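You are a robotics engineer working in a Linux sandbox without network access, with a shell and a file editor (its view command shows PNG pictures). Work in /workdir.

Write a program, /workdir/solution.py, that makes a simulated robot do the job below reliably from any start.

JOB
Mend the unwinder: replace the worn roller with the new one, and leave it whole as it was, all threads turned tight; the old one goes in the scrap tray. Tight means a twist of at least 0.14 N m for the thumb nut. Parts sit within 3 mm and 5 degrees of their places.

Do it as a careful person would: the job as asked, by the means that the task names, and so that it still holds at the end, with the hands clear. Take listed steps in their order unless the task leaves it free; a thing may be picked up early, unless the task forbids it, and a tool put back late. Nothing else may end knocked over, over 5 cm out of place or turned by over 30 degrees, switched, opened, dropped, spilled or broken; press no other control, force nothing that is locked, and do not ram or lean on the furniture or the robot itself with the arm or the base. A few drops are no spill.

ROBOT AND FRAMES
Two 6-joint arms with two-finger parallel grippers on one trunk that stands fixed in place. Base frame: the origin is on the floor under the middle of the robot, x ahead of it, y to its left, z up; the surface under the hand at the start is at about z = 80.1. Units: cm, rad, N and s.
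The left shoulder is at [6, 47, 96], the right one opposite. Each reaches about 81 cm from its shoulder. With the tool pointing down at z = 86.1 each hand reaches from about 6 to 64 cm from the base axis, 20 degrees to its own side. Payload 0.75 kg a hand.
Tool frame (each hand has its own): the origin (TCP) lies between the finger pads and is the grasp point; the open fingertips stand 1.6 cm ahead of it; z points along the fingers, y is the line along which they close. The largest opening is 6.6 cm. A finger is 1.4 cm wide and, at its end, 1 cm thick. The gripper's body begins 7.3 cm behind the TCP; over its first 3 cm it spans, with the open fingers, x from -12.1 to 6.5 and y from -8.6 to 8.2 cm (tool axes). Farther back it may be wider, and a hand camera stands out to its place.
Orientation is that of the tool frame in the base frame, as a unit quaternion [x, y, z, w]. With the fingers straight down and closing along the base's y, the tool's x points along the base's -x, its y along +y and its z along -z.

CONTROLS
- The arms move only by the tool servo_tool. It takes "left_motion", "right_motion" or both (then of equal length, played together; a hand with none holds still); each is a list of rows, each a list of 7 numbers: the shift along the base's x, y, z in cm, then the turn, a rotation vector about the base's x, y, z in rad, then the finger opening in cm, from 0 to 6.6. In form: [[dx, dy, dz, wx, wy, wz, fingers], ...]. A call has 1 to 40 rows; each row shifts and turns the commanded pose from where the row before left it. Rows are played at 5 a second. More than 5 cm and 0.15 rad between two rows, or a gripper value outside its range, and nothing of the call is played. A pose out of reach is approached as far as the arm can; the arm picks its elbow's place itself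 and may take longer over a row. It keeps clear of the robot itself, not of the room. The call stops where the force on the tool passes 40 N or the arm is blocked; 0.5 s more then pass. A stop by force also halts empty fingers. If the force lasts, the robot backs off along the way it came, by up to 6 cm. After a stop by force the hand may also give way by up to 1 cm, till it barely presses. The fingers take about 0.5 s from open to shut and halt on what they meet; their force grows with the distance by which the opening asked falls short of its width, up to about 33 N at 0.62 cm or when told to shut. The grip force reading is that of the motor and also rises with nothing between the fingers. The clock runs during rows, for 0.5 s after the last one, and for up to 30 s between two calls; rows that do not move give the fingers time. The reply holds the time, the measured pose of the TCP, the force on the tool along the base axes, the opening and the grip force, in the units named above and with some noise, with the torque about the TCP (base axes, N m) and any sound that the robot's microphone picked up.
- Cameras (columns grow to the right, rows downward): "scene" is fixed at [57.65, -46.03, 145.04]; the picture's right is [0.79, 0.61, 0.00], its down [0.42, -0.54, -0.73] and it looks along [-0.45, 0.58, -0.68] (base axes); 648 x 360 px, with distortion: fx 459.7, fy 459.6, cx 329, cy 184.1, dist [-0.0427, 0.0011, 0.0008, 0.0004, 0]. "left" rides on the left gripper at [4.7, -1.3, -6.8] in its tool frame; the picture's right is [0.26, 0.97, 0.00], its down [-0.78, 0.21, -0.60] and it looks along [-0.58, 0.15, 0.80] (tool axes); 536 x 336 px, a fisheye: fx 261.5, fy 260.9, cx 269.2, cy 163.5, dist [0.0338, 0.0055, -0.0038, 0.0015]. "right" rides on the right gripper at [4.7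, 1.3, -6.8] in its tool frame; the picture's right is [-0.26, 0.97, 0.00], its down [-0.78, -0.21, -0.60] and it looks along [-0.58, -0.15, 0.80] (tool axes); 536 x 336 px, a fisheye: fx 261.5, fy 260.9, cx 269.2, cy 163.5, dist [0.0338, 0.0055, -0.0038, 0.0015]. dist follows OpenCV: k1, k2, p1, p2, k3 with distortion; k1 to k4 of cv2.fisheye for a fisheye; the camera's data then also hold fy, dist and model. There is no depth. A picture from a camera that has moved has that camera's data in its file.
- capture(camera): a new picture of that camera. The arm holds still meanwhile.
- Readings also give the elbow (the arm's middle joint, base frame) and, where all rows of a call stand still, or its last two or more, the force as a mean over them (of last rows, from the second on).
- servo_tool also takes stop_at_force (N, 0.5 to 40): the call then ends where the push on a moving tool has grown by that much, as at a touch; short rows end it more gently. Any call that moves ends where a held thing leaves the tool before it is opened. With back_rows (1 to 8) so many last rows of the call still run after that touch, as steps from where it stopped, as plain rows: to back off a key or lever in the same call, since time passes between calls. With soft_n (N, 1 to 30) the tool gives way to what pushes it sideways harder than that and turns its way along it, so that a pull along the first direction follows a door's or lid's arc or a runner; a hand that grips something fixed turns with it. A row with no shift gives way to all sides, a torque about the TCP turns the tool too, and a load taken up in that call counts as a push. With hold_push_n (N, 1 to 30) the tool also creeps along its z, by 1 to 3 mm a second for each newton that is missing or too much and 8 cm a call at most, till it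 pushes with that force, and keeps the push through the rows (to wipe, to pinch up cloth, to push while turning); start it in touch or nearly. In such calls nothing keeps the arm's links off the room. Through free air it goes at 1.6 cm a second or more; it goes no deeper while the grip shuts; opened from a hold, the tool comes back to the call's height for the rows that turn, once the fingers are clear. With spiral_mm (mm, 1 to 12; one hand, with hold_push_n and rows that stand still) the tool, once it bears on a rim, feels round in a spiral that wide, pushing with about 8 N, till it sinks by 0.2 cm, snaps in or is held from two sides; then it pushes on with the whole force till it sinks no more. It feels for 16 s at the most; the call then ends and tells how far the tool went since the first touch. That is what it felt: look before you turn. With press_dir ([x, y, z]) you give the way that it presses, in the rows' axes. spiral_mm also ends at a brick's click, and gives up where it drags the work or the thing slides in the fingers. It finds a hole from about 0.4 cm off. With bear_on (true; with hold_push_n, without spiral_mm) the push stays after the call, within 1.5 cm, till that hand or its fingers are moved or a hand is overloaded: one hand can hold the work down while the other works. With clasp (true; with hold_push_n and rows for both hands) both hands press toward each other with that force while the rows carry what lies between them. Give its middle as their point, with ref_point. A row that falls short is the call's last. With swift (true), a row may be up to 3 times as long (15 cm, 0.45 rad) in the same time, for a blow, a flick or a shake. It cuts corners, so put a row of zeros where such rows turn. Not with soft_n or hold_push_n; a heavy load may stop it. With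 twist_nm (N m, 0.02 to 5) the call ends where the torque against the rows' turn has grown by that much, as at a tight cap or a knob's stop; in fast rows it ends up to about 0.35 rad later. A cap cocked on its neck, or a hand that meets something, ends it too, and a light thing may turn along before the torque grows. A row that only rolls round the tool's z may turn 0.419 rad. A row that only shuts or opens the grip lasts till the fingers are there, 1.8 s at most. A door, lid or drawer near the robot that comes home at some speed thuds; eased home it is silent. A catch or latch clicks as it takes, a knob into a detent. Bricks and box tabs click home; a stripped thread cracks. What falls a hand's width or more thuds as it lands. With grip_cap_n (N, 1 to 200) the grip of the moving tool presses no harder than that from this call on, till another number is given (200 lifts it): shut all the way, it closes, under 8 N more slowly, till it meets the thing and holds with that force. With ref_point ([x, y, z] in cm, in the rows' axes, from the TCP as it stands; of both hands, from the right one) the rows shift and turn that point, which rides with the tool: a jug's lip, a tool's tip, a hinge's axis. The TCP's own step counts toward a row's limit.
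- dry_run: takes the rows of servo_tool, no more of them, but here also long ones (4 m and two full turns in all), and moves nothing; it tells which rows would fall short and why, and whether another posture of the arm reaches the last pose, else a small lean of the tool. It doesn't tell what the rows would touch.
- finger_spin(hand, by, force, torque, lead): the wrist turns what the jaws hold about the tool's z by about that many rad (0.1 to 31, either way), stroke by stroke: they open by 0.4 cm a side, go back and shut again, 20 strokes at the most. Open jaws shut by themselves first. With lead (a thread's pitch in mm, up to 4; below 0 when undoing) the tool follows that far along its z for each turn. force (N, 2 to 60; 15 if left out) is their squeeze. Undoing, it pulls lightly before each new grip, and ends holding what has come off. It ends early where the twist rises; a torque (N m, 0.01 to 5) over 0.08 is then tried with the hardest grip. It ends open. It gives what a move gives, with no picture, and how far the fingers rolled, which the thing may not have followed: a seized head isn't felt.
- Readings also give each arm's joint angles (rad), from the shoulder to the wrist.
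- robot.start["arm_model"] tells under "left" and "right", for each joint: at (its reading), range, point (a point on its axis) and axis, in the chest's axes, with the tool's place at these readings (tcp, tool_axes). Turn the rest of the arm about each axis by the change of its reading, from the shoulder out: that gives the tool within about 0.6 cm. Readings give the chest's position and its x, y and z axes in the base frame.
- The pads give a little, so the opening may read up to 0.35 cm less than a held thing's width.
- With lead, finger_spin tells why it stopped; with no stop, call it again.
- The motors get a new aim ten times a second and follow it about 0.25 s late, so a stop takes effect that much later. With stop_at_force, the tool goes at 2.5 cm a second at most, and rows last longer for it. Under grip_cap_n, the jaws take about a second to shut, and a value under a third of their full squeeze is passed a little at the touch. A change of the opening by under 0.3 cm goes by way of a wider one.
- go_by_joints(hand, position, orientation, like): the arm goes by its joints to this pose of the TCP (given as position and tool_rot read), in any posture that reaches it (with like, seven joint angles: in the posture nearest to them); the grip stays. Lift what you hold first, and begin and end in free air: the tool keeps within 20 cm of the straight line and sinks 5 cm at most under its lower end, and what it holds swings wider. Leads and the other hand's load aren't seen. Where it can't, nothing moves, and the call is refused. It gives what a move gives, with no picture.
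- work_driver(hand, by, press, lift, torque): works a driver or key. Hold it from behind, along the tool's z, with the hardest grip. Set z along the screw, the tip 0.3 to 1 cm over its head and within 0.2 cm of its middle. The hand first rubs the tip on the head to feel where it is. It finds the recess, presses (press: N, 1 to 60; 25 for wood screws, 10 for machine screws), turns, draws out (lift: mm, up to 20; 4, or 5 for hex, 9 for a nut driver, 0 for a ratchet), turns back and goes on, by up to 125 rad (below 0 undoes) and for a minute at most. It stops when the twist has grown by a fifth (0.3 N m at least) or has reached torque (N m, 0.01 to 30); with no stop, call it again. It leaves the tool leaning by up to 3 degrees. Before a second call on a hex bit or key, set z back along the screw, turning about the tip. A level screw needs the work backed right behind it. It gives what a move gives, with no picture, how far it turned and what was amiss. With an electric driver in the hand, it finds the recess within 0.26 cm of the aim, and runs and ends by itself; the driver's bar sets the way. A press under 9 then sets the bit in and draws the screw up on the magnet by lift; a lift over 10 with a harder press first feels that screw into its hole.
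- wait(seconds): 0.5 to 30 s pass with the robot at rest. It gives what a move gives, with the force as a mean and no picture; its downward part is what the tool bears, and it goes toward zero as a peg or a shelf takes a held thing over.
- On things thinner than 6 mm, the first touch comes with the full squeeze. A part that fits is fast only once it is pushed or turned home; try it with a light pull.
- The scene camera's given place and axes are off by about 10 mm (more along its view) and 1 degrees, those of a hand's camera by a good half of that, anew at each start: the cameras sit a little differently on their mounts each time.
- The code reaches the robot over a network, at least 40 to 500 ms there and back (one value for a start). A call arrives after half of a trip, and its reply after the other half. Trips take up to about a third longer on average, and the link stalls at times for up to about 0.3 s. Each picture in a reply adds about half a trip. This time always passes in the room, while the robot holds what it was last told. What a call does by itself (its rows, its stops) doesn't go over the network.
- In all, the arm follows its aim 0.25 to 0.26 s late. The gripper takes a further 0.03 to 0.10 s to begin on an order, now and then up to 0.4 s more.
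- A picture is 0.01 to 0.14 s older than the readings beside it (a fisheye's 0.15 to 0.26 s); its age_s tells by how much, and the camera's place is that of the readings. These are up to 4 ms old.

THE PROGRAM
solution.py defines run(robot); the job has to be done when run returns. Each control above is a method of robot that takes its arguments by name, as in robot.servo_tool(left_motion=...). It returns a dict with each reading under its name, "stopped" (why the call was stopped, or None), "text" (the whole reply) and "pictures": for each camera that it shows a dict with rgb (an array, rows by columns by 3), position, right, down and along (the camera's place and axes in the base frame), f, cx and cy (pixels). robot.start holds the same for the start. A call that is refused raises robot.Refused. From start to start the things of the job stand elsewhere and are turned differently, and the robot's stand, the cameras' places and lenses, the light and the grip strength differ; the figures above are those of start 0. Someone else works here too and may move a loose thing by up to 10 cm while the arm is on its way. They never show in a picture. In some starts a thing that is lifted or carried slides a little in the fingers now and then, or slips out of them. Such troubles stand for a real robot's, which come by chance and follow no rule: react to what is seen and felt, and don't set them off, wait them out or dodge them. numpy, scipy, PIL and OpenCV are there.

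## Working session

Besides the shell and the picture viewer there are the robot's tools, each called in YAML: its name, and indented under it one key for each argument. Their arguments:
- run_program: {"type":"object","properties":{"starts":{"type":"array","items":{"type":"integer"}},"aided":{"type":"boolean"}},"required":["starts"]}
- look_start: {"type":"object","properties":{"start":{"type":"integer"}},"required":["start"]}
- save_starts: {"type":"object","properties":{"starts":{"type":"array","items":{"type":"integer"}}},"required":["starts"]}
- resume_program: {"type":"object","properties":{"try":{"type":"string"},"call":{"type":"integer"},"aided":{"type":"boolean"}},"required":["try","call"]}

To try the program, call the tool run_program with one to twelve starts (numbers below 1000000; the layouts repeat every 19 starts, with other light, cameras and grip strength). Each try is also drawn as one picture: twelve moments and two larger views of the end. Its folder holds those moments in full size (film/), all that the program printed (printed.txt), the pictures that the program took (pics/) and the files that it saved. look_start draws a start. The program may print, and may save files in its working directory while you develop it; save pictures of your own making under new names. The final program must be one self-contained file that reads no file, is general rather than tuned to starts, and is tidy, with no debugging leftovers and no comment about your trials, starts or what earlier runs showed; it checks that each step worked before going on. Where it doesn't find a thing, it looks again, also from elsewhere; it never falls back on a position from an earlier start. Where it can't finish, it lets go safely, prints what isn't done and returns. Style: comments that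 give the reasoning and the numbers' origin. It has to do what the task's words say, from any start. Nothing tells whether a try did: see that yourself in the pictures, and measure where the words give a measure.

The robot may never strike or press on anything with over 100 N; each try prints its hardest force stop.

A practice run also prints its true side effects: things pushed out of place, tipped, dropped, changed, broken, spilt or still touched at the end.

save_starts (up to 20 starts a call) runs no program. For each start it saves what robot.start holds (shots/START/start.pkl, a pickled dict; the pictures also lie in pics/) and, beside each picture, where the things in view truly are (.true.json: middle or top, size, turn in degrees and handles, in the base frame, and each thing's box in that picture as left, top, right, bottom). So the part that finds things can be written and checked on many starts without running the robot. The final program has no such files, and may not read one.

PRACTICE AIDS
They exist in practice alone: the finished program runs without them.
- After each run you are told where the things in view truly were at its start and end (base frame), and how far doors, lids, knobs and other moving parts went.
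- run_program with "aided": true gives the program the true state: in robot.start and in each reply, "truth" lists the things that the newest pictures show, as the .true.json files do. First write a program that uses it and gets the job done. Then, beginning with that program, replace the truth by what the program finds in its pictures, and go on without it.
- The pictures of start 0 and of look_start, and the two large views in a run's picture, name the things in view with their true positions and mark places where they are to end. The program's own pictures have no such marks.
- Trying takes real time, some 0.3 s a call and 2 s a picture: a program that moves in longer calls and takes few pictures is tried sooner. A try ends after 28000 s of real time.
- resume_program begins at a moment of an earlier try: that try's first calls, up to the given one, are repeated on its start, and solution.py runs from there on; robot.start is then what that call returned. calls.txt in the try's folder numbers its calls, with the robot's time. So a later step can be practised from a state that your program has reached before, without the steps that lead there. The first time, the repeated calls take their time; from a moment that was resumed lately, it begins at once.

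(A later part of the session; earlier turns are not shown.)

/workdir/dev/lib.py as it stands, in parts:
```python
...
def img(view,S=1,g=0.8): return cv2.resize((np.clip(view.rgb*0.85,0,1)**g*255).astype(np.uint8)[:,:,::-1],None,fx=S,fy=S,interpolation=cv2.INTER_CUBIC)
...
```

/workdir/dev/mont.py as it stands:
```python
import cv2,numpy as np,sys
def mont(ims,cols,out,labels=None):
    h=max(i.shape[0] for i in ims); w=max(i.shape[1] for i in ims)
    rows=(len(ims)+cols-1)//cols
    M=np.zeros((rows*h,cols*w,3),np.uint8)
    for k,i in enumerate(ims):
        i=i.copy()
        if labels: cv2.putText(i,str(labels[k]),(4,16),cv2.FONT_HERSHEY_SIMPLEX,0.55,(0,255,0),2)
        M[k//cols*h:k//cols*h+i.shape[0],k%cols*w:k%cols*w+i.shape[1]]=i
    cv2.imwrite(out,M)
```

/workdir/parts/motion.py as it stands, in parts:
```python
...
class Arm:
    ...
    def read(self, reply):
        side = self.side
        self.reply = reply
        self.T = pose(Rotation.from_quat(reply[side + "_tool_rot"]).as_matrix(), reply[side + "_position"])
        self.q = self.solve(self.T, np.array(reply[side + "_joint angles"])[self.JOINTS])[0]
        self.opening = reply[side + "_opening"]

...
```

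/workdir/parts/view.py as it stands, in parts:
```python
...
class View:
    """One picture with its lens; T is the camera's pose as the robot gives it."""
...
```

```bash
cd /workdir && cat parts/view.py && cat dev/lib.py dev/devhead.py dev/ba_fingers.py dev/showlog.py
```

```text
# ---------------------------------------------------------------------------
# Pictures, and fitting the outlines of known shapes to them
# ---------------------------------------------------------------------------

GREY, WARM = 0, 1       # picture planes: brightness, and red minus blue


class View:
    """One picture with its lens; T is the camera's pose as the robot gives it."""

    def __init__(self, picture):
        self.rgb = picture["rgb"].astype(np.float32)
        self.height, self.width = self.rgb.shape[:2]
        self.focal = np.array([picture["f"], picture.get("fy", picture["f"])])
        self.centre = np.array([picture["cx"], picture["cy"]])
        self.dist = np.array(picture.get("dist", np.zeros(5)), float)
        self.fisheye = picture.get("model") == "fisheye"
        axes = np.column_stack([picture["right"], picture["down"], picture["along"]])
        self.T = pose(Rotation.from_matrix(axes).as_matrix(), picture["position"])
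        # The bench top is white and fills much of every picture: it sets exposure and colour cast.
        grey = self.rgb.mean(axis=2)
        low, high = np.percentile(grey, [75, 97])
        self.rgb = self.rgb / np.median(self.rgb[(grey >= low) & (grey <= high)], axis=0)
        self.planes = [self.rgb.mean(axis=2), self.rgb[..., 0] - self.rgb[..., 2]]
        self.slopes = {}
        self.hidden = np.zeros(grey.shape, np.uint8)        # where the fingers are

    def project(self, X):
        """Pixels of points given in the camera's frame."""
        x, y, z = X[..., 0], X[..., 1], X[..., 2]
        k = self.dist
        if self.fisheye:
            r = np.maximum(np.hypot(x, y), 1e-9)
            angle = np.arctan2(r, z)
            s = angle ** 2
            scale = angle * (1 + s * (k[0] + s * (k[1] + s * (k[2] + s * k[3])))) / r
            u, v = x * scale, y * scale
        else:
            z = np.maximum(z, 1e-3)
            x, y = np.clip(x / z, -2, 2), np.clip(y / z, -2, 2)
            s = x * x + y * y
            scale = 1 + s * (k[0] + s * (k[1] + s * k[4]))
            u = x * scale + 2 * k[2] * x * y + k[3] * (s + 2 * x * x)
            v = y * scale + k[2] * (s + 2 * y * y) + 2 * k[3] * x * y
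        return np.stack([u, v], -1) * self.focal + self.centre

    def rays(self, pixels):
        """Lines of sight through pixels, in the camera's frame."""
        K = np.array([[self.focal[0], 0, self.centre[0]], [0, self.focal[1], self.centre[1]], [0, 0, 1]])
        undistort = cv2.fisheye.undistortPoints if self.fisheye else cv2.undistortPoints
        xy = undistort(np.array(pixels, float).reshape(-1, 1, 2), K, self.dist)[:, 0]
        return np.c_[xy, np.ones(len(xy))]

    def shows(self, pixels, margin=3):
        u, v = pixels[..., 0], pixels[..., 1]
        inside = (u > margin) & (u < self.width - 1 - margin) & (v > margin) & (v < self.height - 1 - margin)
        return inside & (sample(self.hidden, pixels, cv2.INTER_NEAREST) == 0)


def sample(image, pixels, how=cv2.INTER_LINEAR):
    """The image's values at pixels of any array shape."""
    flat = pixels.reshape(-1, 2).astype(np.float32)
    grid = np.resize(flat, (-(-max(len(flat), 1) // 256), 256, 2))      # remap wants a 2-D grid
    values = cv2.remap(image, grid, None, how, borderMode=cv2.BORDER_REPLICATE)
    return values.reshape(-1, *image.shape[2:])[:len(flat)].reshape(pixels.shape[:-1] + image.shape[2:])


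class Outline:
    """Points on a shape's edges, each with the edge's direction and its brighter side."""

    def __init__(self):
        self.points, self.along, self.bright = np.zeros((3, 0, 3))
        self.plane = np.zeros(0, int)

    def add(self, points, along, bright, plane=GREY, keep=True):
        keep = np.broadcast_to(keep, len(points))
        along, bright = np.broadcast_to(along, points.shape), np.broadcast_to(bright, points.shape)
        self.points = np.r_[self.points, points[keep]]
        self.along = np.r_[self.along, along[keep]]
        self.bright = np.r_[self.bright, bright[keep]]
        self.plane = np.r_[self.plane, np.full(keep.sum(), plane)]
        return self

    def line(self, a, b, count, bright, plane=GREY):
        a, b = np.array(a, float), np.array(b, float)
        return self.add(a + (np.arange(count)[:, None] + 0.5) / count * (b - a), unit(b - a), bright, plane)

    def circle(self, centre, radius, count, sign, plane=GREY, keep=None):
        """A level circle; sign is +1 where the outside is the brighter; keep picks by outward direction."""
        angle = (np.arange(count) + 0.5) * 2 * np.pi / count
        out = np.c_[np.cos(angle), np.sin(angle), np.zeros(count)]
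        return self.add(centre + radius * out, np.cross(UP, out), sign * out, plane,
                        True if keep is None else keep(out))

    def only(self, keep):
        self.points, self.along = self.points[keep], self.along[keep]
        self.bright, self.plane = self.bright[keep], self.plane[keep]
        return self

    def pixels(self, view, T):
        """Its points in the picture, and the normals there toward the brighter side."""
        at = view.project(apply(T, self.points))
        along = view.project(apply(T, self.points + 0.01 * self.along)) - at
        bright = view.project(apply(T, self.points + 0.01 * self.bright)) - at
        normal = along[:, ::-1] * [1, -1] / np.maximum(np.linalg.norm(along, axis=1), 1e-9)[:, None]
        return at, normal * np.where((normal * bright).sum(1) < 0, -1, 1)[:, None]


def find_edges(view, at, normal, plane, span):
    """For each point, the offset along its normal of the best dark-to-bright edge, and a weight."""
    offsets = np.arange(-np.ceil(span) - 3, np.ceil(span) + 3.01, 0.5)
    # Each profile is the mean of a strip 5 px wide, which tames grain and print.
    across = normal[:, ::-1] * [1, -1]
    strip = (at[:, None, None] + offsets[:, None, None] * normal[:, None, None]
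             + np.array([-2, -1, 0, 1, 2])[:, None] * across[:, None, None])
    profile = np.zeros(strip.shape[:2])
    for index in np.unique(plane):
        profile[plane == index] = sample(view.planes[index], strip[plane == index]).mean(2)
    slope = 2 * ndimage.gaussian_filter1d(profile, 1.6, axis=1, order=1)
    before, here, after = slope[:, :-2], slope[:, 1:-1], slope[:, 2:]
    offsets = offsets[1:-1]
    # Steps above 0.04 a pixel count alike, so nearness decides between two clear edges.
    merit = np.tanh(here / 0.04) * np.exp(-0.5 * (offsets / span) ** 2)
    merit[(here < before) | (here < after) | (np.abs(offsets) > span + 1)] = 0
    best, rows = merit.argmax(1), np.arange(len(at))
    before, here, after = before[rows, best], here[rows, best], after[rows, best]
    offset = offsets[best] + 0.25 * (before - after) / np.minimum(before - 2 * here + after, -1e-9)
    found = (merit[rows, best] > 0) & (here > 0.008) & view.shows(at + offset[:, None] * normal)
    return np.where(found, offset, 0.0), np.where(found, np.tanh(here / 0.03), 0.0)


class Fit:
    """T: the shape's pose in the camera's frame.  match: the share of its visible
    points that lie on an edge.  count: how many were visible."""

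    def __init__(self, T, match, count):
        self.T, self.match, self.count = T, match, count


def fit_outline(view, shape, guess, spread, spans=(8, 5, 3, 2, 1.5), start=None):
    """Moves a shape from its guessed pose until its outline lies on the picture's edges.

    shape(eye) gives the outline as seen from eye.  spread says how far off the guess
    may be: shifts along and turns about the shape's own axes (cm, rad)."""
    def placed(x):
        return guess @ pose(rot(x[3:]), x[:3])

    x = np.zeros(6) if start is None else difference(np.eye(4), inv(guess) @ start)
    stiffness = np.diag(1 / np.square(spread))
    for span in spans:
        outline = shape(inv(placed(x))[:3, 3])
        outline.only(view.shows(view.project(apply(placed(x), outline.points))))
        if len(outline.points) < 10:
            return Fit(guess, 0.0, 0)
        at, normal = outline.pixels(view, placed(x))
        offset, weight = find_edges(view, at, normal, outline.plane, span)
        edges = at + offset[:, None] * normal

        def misses(x):
            return ((view.project(apply(placed(x), outline.points)) - edges) * normal).sum(1)

        jacobian = np.array([misses(x + 1e-4 * e) - misses(x) for e in np.eye(6)]).T / 1e-4
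        for scale in np.array([0.8, 0.5, 0.35, 0.25, 0.25]) * span:
            miss = misses(x)
            trust = weight / (1 + (miss / scale) ** 2) ** 2 / (0.5 * span) ** 2
            x = x - np.linalg.solve(jacobian.T @ (trust[:, None] * jacobian) + stiffness,
                                    jacobian.T @ (trust * miss) + stiffness @ x)
    return Fit(placed(x), float(np.mean((np.abs(misses(x)) < 0.9) & (weight > 0))), len(at))


def edge_scores(view, outline, T, shifts, blur):
    """How well the outline lies on edges at pose T, moved by each shift (in the shape's axes)."""
    total = np.zeros(len(shifts))
    normal = outline.pixels(view, T)[1]
    for index in np.unique(outline.plane):
        if (index, blur) not in view.slopes:
            smooth = cv2.GaussianBlur(view.planes[index], (0, 0), blur)
            view.slopes[index, blur] = np.dstack(np.gradient(smooth)[::-1]) * blur
        use = outline.plane == index
        at = view.project(apply(T, outline.points[use] + np.asarray(shifts)[:, None]))
        slope = sample(view.slopes[index, blur], at)
        step = (slope * normal[use]).sum(-1)
        # Only a step squarely across the edge counts fully; print has steps every way.
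        square = step ** 2 / np.maximum((slope ** 2).sum(-1), 1e-9)
        total += (np.tanh(step / 0.05) * square * view.shows(at)).sum(1)
    return total / len(outline.points)


def grid(*spans, step):
    """Points step apart that fill a box of these half widths."""
    axes = [np.arange(-int(span / step), int(span / step) + 1) * step for span in spans]
    return np.stack(np.meshgrid(*axes, indexing="ij"), -1).reshape(-1, len(spans))
import sys,pickle,glob,json,os,time
sys.path.insert(0,'/workdir/dev')
from mont import mont
PARTS=['motion','view','shapes','task']
for n in PARTS:
    f=f'/workdir/parts/{n}.py'
    if os.path.exists(f): exec(compile(open(f).read(),f,'exec'))
np.set_printoptions(precision=2,suppress=True,linewidth=200)
def img(view,S=1,g=0.8): return cv2.resize((np.clip(view.rgb*0.85,0,1)**g*255).astype(np.uint8)[:,:,::-1],None,fx=S,fy=S,interpolation=cv2.INTER_CUBIC)
def dots(im,uv,S=1,col=(0,255,0),r=1):
    for p in uv:
        if np.isfinite(p).all() and abs(p).max()<5000: cv2.circle(im,tuple(np.round(((p+0.5)*S-0.5)*16).astype(int)),int(r*16),col,-1,cv2.LINE_AA,4)
def start(s): return pickle.load(open(f'/workdir/shots/{s}/start.pkl','rb'))
def things(s):
    T={}
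    for c in ['scene','left','right']:
        for t in json.load(open(f'/workdir/shots/{s}/pics/000_{c}.true.json'))['things']:
            if 'centre' in t: T[t['name']]=t
    return T
def toolT(r,side): return pose(Rotation.from_quat(r[side+'_tool_rot']).as_matrix(),r[side+'_position'])
def truth(r,name):
    for t in r.get('truth',[]):
        if t['name']==name and 'centre' in t: return t

import pickle, time
np.set_printoptions(precision=2,suppress=True,linewidth=200)
LOG=[]; OUT=open('out.txt','w')
def say(*a):
    print(*a,file=OUT,flush=True)
def truth(r,name):
    for t in r.get('truth',[]):
        if t['name']==name and 'centre' in t: return t
def cap(arm,tag,cam=None):
    r=arm.robot.capture(camera=cam or arm.side)
    LOG.append((tag,r,arm.side,arm.T.copy(),arm.opening,arm.q.copy())); return r
def dump(): pickle.dump(LOG,open('log.pkl','wb'))
exec(open('/workdir/dev/lib.py').read())
from scipy.optimize import least_squares
from scipy.sparse import lil_matrix
def fingers(P,opening):
    o=Outline()
    for sg in (-1,1):
        m=np.array([1,sg,1]); h=np.array([0,opening/2,0])
        A,B,C,D=[(np.array(v)+h)*m for v in ((P[0],P[1],1.6),(P[2],P[3],1.6),(P[4],P[5],-4.5),(P[6],P[7],-1.5))]
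        o.line(A+.15*(B-A),A+.85*(B-A),8,[0,-sg*1,1]); o.line(B+.04*(C-B),C,24,[-1,-sg,0]); o.line(A+.05*(D-A),D,20,[1,sg*.3,1])
    return o
P=np.array([0.5,0,-0.5,0,-1.6,0,0.8,2.8])
groups=[]
for s in range(19):
    d=start(s)
    for side in ('left','right'):
        v=View(d['pictures'][side]); groups.append([f'{s}{side}',inv(v.T)@toolT(d,side),[(v,d[side+'_opening'])]])
for run in ('0','9','25','30'):
    L=pickle.load(open(f'/workdir/runs/008_start{run}/log.pkl','rb'))
    for side in ('left','right'):
        ls=[l for l in L if l[2]==side and l[4]>2.9]
        v=View(ls[0][1]['pictures'][side])
        groups.append([f'r{run}{side}',inv(v.T)@ls[0][3],[(View(l[1]['pictures'][side]),l[4]) for l in ls]])
X=[]
for g in groups:
    v,op=g[2][0]; sh=grid(1.5,1.5,1.5,step=.15)
    sc=edge_scores(v,fingers(P,op),g[1],sh,3.0); X.append(np.r_[sh[sc.argmax()],0,0,0])
X=np.array(X)
def T(g,x): return g[1]@pose(rot(x[3:]),x[:3])
for span in (12,8,5,3,2,2):
    obs=[]
    for i,g in enumerate(groups):
        for v,op in g[2]:
            o=fingers(P,op); at,n=o.pixels(v,T(g,X[i])); off,w=find_edges(v,at,n,o.plane,span)
            w=w*v.shows(at); obs.append((i,v,op,at+off[:,None]*n,n,np.sqrt(w)))
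    def res(z):
        P=z[:8]; X=z[8:].reshape(-1,6); R=[]; cache={}
        for i,v,op,e,n,w in obs:
            if op not in cache: cache[op]=fingers(P,op).points
            R.append(((v.project(apply(T(groups[i],X[i]),cache[op]))-e)*n).sum(1)*w)
        return np.r_[np.concatenate(R),(X/np.array([.4,.4,.4,.007,.007,.007])).ravel()*0.3]
    z=np.r_[P,X.ravel()]; N=len(res(z)); S=lil_matrix((N,len(z))); k=0
    for i,v,op,e,n,w in obs:
        S[k:k+len(e),:8]=1; S[k:k+len(e),8+6*i:14+6*i]=1; k+=len(e)
    for j in range(X.size): S[k+j,8+j]=1
    for it in range(4):
        from scipy.optimize._numdiff import approx_derivative
        Jm=approx_derivative(res,z,sparsity=S,abs_step=1e-5,method='2-point').tocsr(); r=res(z)
        W=1/(1+(r/(0.3*span))**2)**2; W[k:]=1
        z=z-np.linalg.solve((Jm.T@Jm.multiply(W[:,None])).toarray(),Jm.T@(W*r))
    P=z[:8]; X=z[8:].reshape(-1,6); r=res(z)[:k]
    print(span,P.round(3),np.median(abs(r)),np.mean(abs(r)<.7))
print('mean',X.mean(0),'std',X[:,:3].std(0),np.degrees(X[:,3:].std(0)))
k=0
for i,g in enumerate(groups):
    n=104*len(g[2]); rr=r[k:k+n]; k+=n
    if np.mean(abs(rr)<.7)<.8 or g[0][0]=='r' or g[0][0]=='0': print(g[0],X[i,:3],np.degrees(X[i,3:]),np.mean(abs(rr)<.7).round(2))
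print(np.median(r.reshape(-1,104),0).round(1))
ims=[]
for i in (0,1,2,3,-4,-3):
    v,op=groups[i][2][min(2,len(groups[i][2])-1)]; im=img(v); dots(im,fingers(P,op).pixels(v,T(groups[i],X[i]))[0]); ims.append(im)
mont(ims,3,'/workdir/view/a.png')
pickle.dump((P,{g[0]:T(g,x) for g,x in zip(groups,X)}),open('/workdir/dev/fingers.pkl','wb'))
import sys,pickle; sys.path.insert(0,'/workdir/dev')
from mont import *
L=pickle.load(open(sys.argv[1],'rb'))
sel=eval(sys.argv[2]) if len(sys.argv)>2 else range(len(L))
crop=eval(sys.argv[3]) if len(sys.argv)>3 else None
S=float(sys.argv[4]) if len(sys.argv)>4 else 1
ims=[];lab=[]
for i in sel:
    tag,r=L[i][:2]
    p=list(r['pictures'].values())[0]; im=p['rgb'][:,:,::-1].copy()
    if crop: im=im[crop[1]:crop[3],crop[0]:crop[2]]
    ims.append(cv2.resize(im,None,fx=S,fy=S,interpolation=cv2.INTER_CUBIC));lab.append(f'{i}{tag}')
mont(ims,max(1,min(len(ims),int(1700//ims[0].shape[1]))),'/workdir/view/a.png',lab)
```

```bash
cd /workdir && sed -n '/^import pickle, time/,$p' solution.py && python3 - <<'E'
import pickle
L=pickle.load(open('runs/008_start0/log.pkl','rb'))
print([(i,l[0],l[2],round(l[4],1)) for i,l in enumerate(L)])
L=pickle.load(open('runs/006_start0/log.pkl','rb'))
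print([(i,l[0]) for i,l in enumerate(L)])
print(L[0][1].get('truth'))
E
cat dev/mont.py
```

```text
import pickle, time
np.set_printoptions(precision=2,suppress=True,linewidth=200)
LOG=[]; OUT=open('out.txt','w')
def say(*a):
    print(*a,file=OUT,flush=True)
def truth(r,name):
    for t in r.get('truth',[]):
        if t['name']==name and 'centre' in t: return t
def cap(arm,tag,cam=None):
    r=arm.robot.capture(camera=cam or arm.side)
    LOG.append((tag,r,arm.side,arm.T.copy(),arm.opening,arm.q.copy())); return r
def dump(): pickle.dump(LOG,open('log.pkl','wb'))
def run(robot):
    rng=np.random.default_rng(1)
    A={s:Arm(robot,s) for s in ('left','right')}
    S=np.array(truth(robot.start,'thumb nut')['centre']); S[2]=0
    for s,sg in (('left',1),('right',-1)):
        A[s].follow([tool_pose([28,sg*30,104])],step=3)
    for s,sg in (('left',1),('right',-1)):
        a=A[s]
        d=S-a.shoulder; az=np.arctan2(d[1],d[0]); 
        def go(T,**k):
            st=a.follow([T],**k); e=difference(T,a.T)
            say(s,'d',difference(T0,T)[:3],'err',e[:3],np.degrees(e[3:]),st or '')
        for k,(off,yaw,lean,f) in enumerate([((-3,3,98),0,0,6.6),((0,0,93),az,0,6.6),((0,0,91),az+1,0,4),((0,0,91),az-1,0,3),((0,0,93),az-2,0,2),((0,0,93),az+2,0,1),((0,0,92),az,0,0),((0,0,90),az,0.35,6.6),((0,0,91),az+0.3,0.55,6.6),((0,3,95),az,0.2,6.6),((0,0,90),az,0,6.6)]):
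            T=tool_pose(S+off,yaw,lean); T0=a.T
            if np.linalg.norm(T[:3,3]-20*T[:3,2]-a.shoulder)>59: continue
            go(T,fingers=f,step=2); cap(a,f'{s}{k}')
        C=tool_pose(S+[0,0,92],az,0.3 if np.hypot(d[0],d[1])>55 else 0)
        for i in range(6):
            T=shifted(C,rng.uniform(-1,1,3)*(1 if i<2 else 0.25))
            for k in range(2):
                T0=a.T; go(T)
        for i in range(4):
            T=shifted(C,[0,0,-0.3*i]); T0=a.T; go(T)
        a.read(robot.wait(seconds=5)); say('wait',difference(T,a.T)[:3])
        a.follow([shifted(a.T,[0,0,1]),tool_pose([28,sg*30,104])],step=3)
    dump()
[(0, 'left0', 'left', 6.6), (1, 'left1', 'left', 6.6), (2, 'left2', 'left', 4.0), (3, 'left3', 'left', 3.0), (4, 'left4', 'left', 2.0), (5, 'left5', 'left', 1.0), (6, 'left6', 'left', 0.0), (7, 'left7', 'left', 6.6), (8, 'left8', 'left', 6.6), (9, 'left9', 'left', 6.6), (10, 'left10', 'left', 6.6), (11, 'right0', 'right', 6.6), (12, 'right1', 'right', 6.6), (13, 'right2', 'right', 4.0), (14, 'right3', 'right', 3.0), (15, 'right4', 'right', 2.0), (16, 'right5', 'right', 1.0), (17, 'right6', 'right', 0.0), (18, 'right7', 'right', 6.6), (19, 'right8', 'right', 6.6), (20, 'right9', 'right', 6.6), (21, 'right10', 'right', 6.6)]
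[(0, 'held'), (1, 'up2'), (2, 'up5'), (3, 'low'), (4, 'down'), (5, 'nut above'), (6, 'nonut'), (7, 'at'), (8, 'held'), (9, 'up'), (10, 'tray'), (11, 'v0,0'), (12, 'v0,0'), (13, 'v0.6,0'), (14, 'v1.2,0.4'), (15, 'v0.6,0.5'), (16, 'v1.6,0'), (17, 'v2.6,0'), (18, 'v-0.5,0'), (19, 'v-1.2,0'), (20, 'v-0.3,0.4'), (21, 'v0,0'), (22, 'scene')]
[{'name': 'new roller', 'centre': [42.0, 6.6, 82.0], 'size': [3.0, 3.0, 4.0], 'yaw': -75.0, 'tilt': 0, 'foot_top_z': [80.0, 84.0]}, {'name': 'thumb nut', 'centre': [29.0, -3.3, 87.4], 'size': [2.8, 2.8, 1.4], 'yaw': 75.0, 'tilt': 0, 'foot_top_z': [86.7, 88.1]}, {'name': 'worn roller', 'centre': [29.1, -3.3, 84.0], 'size': [3.0, 3.0, 4.0], 'yaw': -90.0, 'tilt': 0, 'foot_top_z': [82.0, 86.0]}, {'name': 'scrap tray', 'top': [27.3, -14.3, 80.4], 'size': [9.0, 7.8], 'yaw': 93.0}, {'name': 'unwinder', 'centre': [30.9, 1.5, 83.7], 'size': [15.0, 11.0, 7.4], 'yaw': -91.0, 'tilt': 0, 'foot_top_z': [80.0, 87.3]}, {'name': 'scrap tray', 'centre': [27.3, -14.3, 81.2], 'size': [9.6, 8.4, 2.4], 'yaw': 93.0, 'tilt': 0, 'foot_top_z': [80.0, 82.4]}, {'name': 'read button', 'centre': [48.2, -0.2, 81.4], 'handles': [[48.2, -0.2, 81.7]], 'moves': 'slides', 'axis': [0.0, 0.0, -1.0], 'now': -0.0, 'shut_open': [0.0, 0.4]}, {'name': 'reagent reservoir', 'centre': [52.0, -13.5, 81.5], 'size': [12.8, 8.5, 3.1], 'yaw': -94.0, 'tilt': 0, 'foot_top_z': [80.0, 83.1]}, {'name': 'well plate lid', 'centre': [52.0, 33.8, 81.7], 'size': [12.8, 8.6, 1.0], 'yaw': -93.0, 'tilt': 0, 'foot_top_z': [81.3, 82.2]}, {'name': 'six-well plate', 'centre': [52.0, 33.8, 81.0], 'size': [12.8, 8.5, 2.0], 'yaw': -93.0, 'tilt': 0, 'foot_top_z': [80.0, 82.0]}, {'name': 'labeller power switch', 'centre': [52.8, 44.9, 83.9], 'handles': [[52.8, 44.9, 84.4]], 'moves': 'turns', 'axis': [0.0, 0.0,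 -1.0], 'pivot': [52.8, 44.9, 83.0], 'now': 60.0, 'shut_open': [0.0, 60.0]}, {'name': 'wash bottle', 'centre': [63.5, -17.4, 90.5], 'size': [10.3, 7.4, 20.9], 'yaw': 110.0, 'tilt': 0, 'foot_top_z': [80.0, 100.9]}, {'name': 'shaker power switch', 'centre': [67.4, 1.8, 86.1], 'handles': [[67.4, 1.8, 86.6]], 'moves': 'turns', 'axis': [0.0, 0.0, -1.0], 'pivot': [67.4, 1.8, 85.2], 'now': 0.0, 'shut_open': [0.0, 60.0]}, {'name': 'shaker speed dial', 'centre': [67.4, -9.6, 86.1], 'handles': [[67.4, -9.6, 86.2]], 'moves': 'turns', 'axis': [0.0, 0.0, -1.0], 'pivot': [67.4, -9.6, 85.2], 'now': 0.0, 'shut_open': [0.0, 300.0]}, {'name': 'lab beaker', 'centre': [69.5, 11.5, 84.7], 'size': [7.5, 7.1, 9.5], 'yaw': -90.0, 'tilt': 0, 'foot_top_z': [80.0, 89.5]}, {'name': 'barcode label', 'centre': [66.9, 17.6, 80.6], 'size': [4.0, 0.8, 0.0], 'yaw': 1.0, 'tilt': 90, 'foot_top_z': [80.2, 81.0]}]
import cv2,numpy as np,sys
def mont(ims,cols,out,labels=None):
    h=max(i.shape[0] for i in ims); w=max(i.shape[1] for i in ims)
    rows=(len(ims)+cols-1)//cols
    M=np.zeros((rows*h,cols*w,3),np.uint8)
    for k,i in enumerate(ims):
        i=i.copy()
        if labels: cv2.putText(i,str(labels[k]),(4,16),cv2.FONT_HERSHEY_SIMPLEX,0.55,(0,255,0),2)
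        M[k//cols*h:k//cols*h+i.shape[0],k%cols*w:k%cols*w+i.shape[1]]=i
    cv2.imwrite(out,M)
```

```bash
cd /workdir && python3 dev/showlog.py runs/008_start0/log.pkl "range(0,12)"
```

```text
(no output)
```

View /workdir/view/a.png

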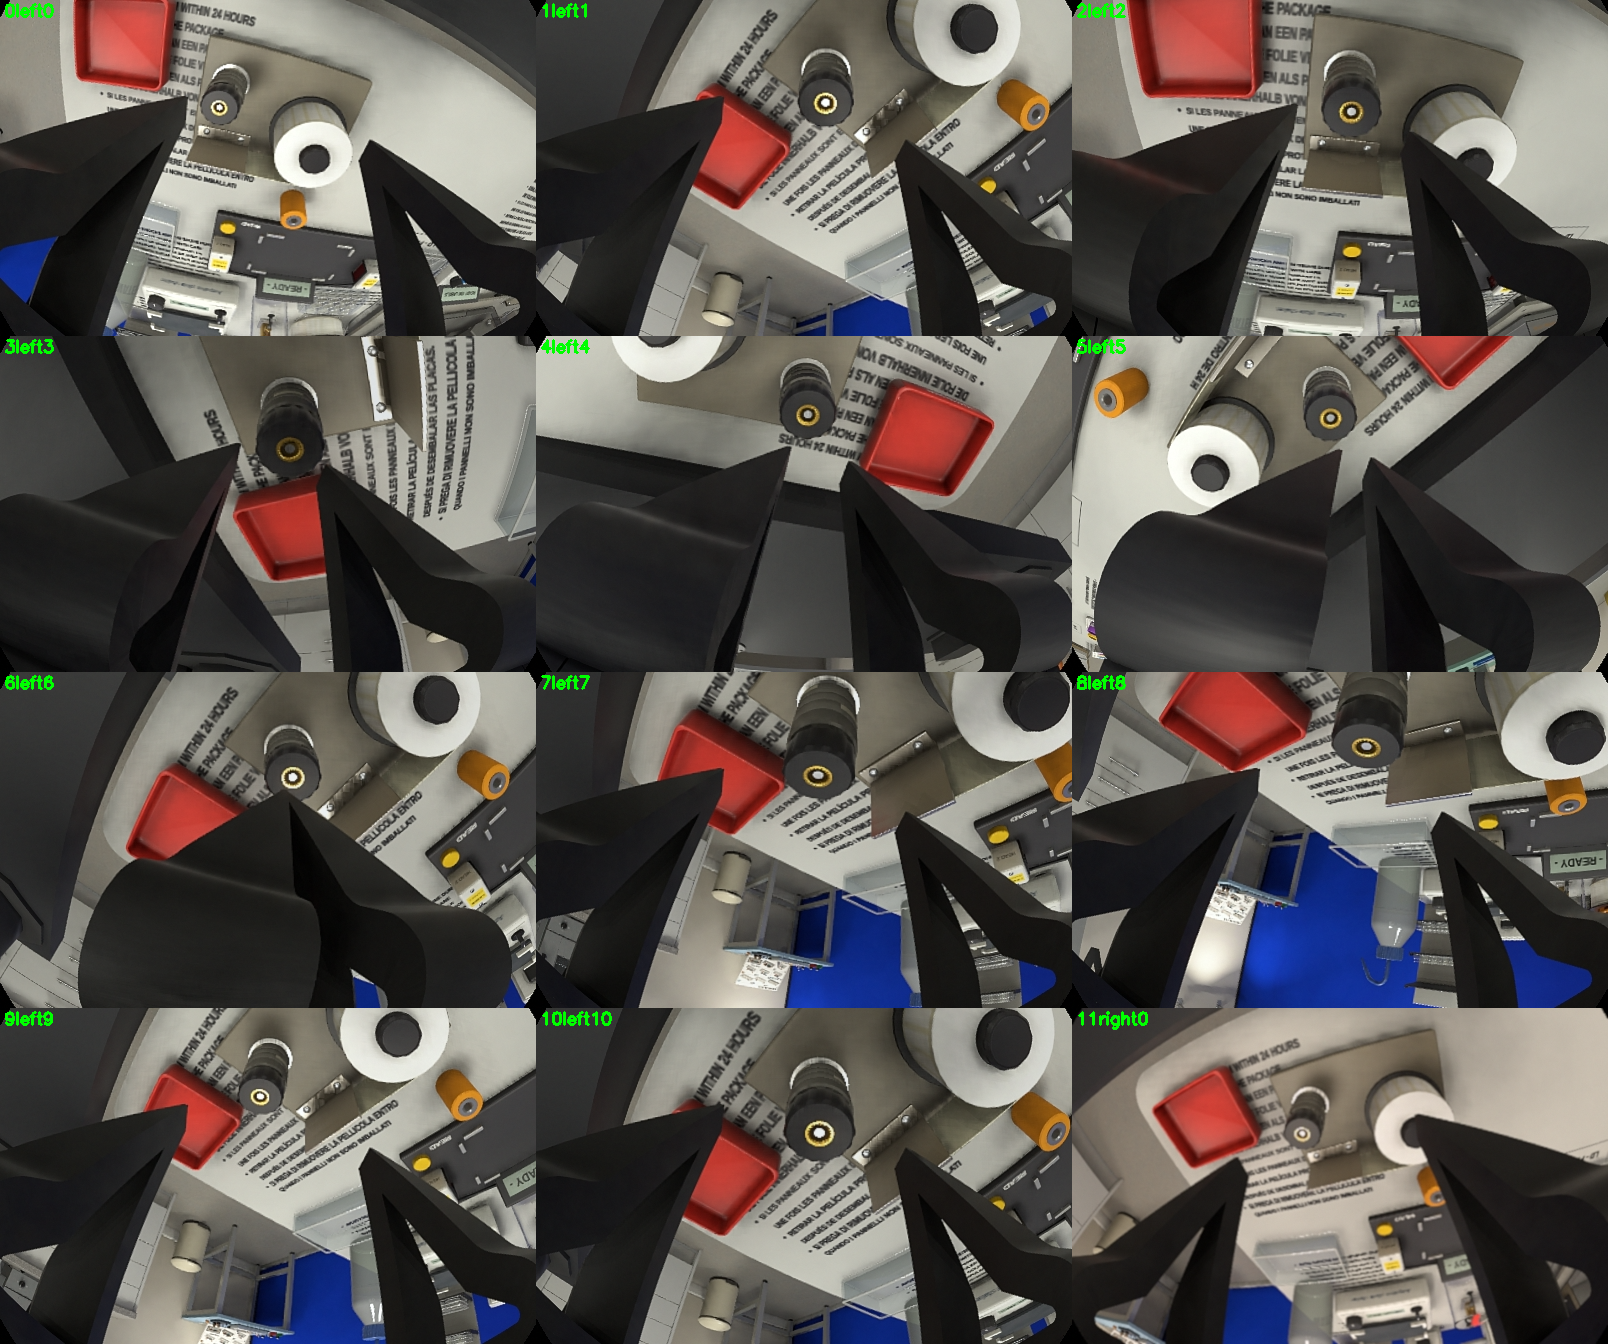

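```bash
cd /workdir && cat > /tmp/z.py <<'E'
exec(open('/workdir/dev/lib.py').read())
L=pickle.load(open('runs/008_start0/log.pkl','rb'))
L6=pickle.load(open('runs/006_start0/log.pkl','rb'))
ims=[]
def crop(r,c,S=3):
    v=View(list(r['pictures'].values())[0]); return img(v,S,0.7)[c[1]*S:c[3]*S,c[0]*S:c[2]*S]
ims=[crop(L[2][1],(210,0,490,200)),crop(L[10][1],(220,0,500,200)),crop(L6[11][1],(80,0,360,200)),crop(L6[13][1],(80,0,360,200))]
mont(ims,2,'view/a.png')
E
python3 /tmp/z.py
```

```text
(no output)
```

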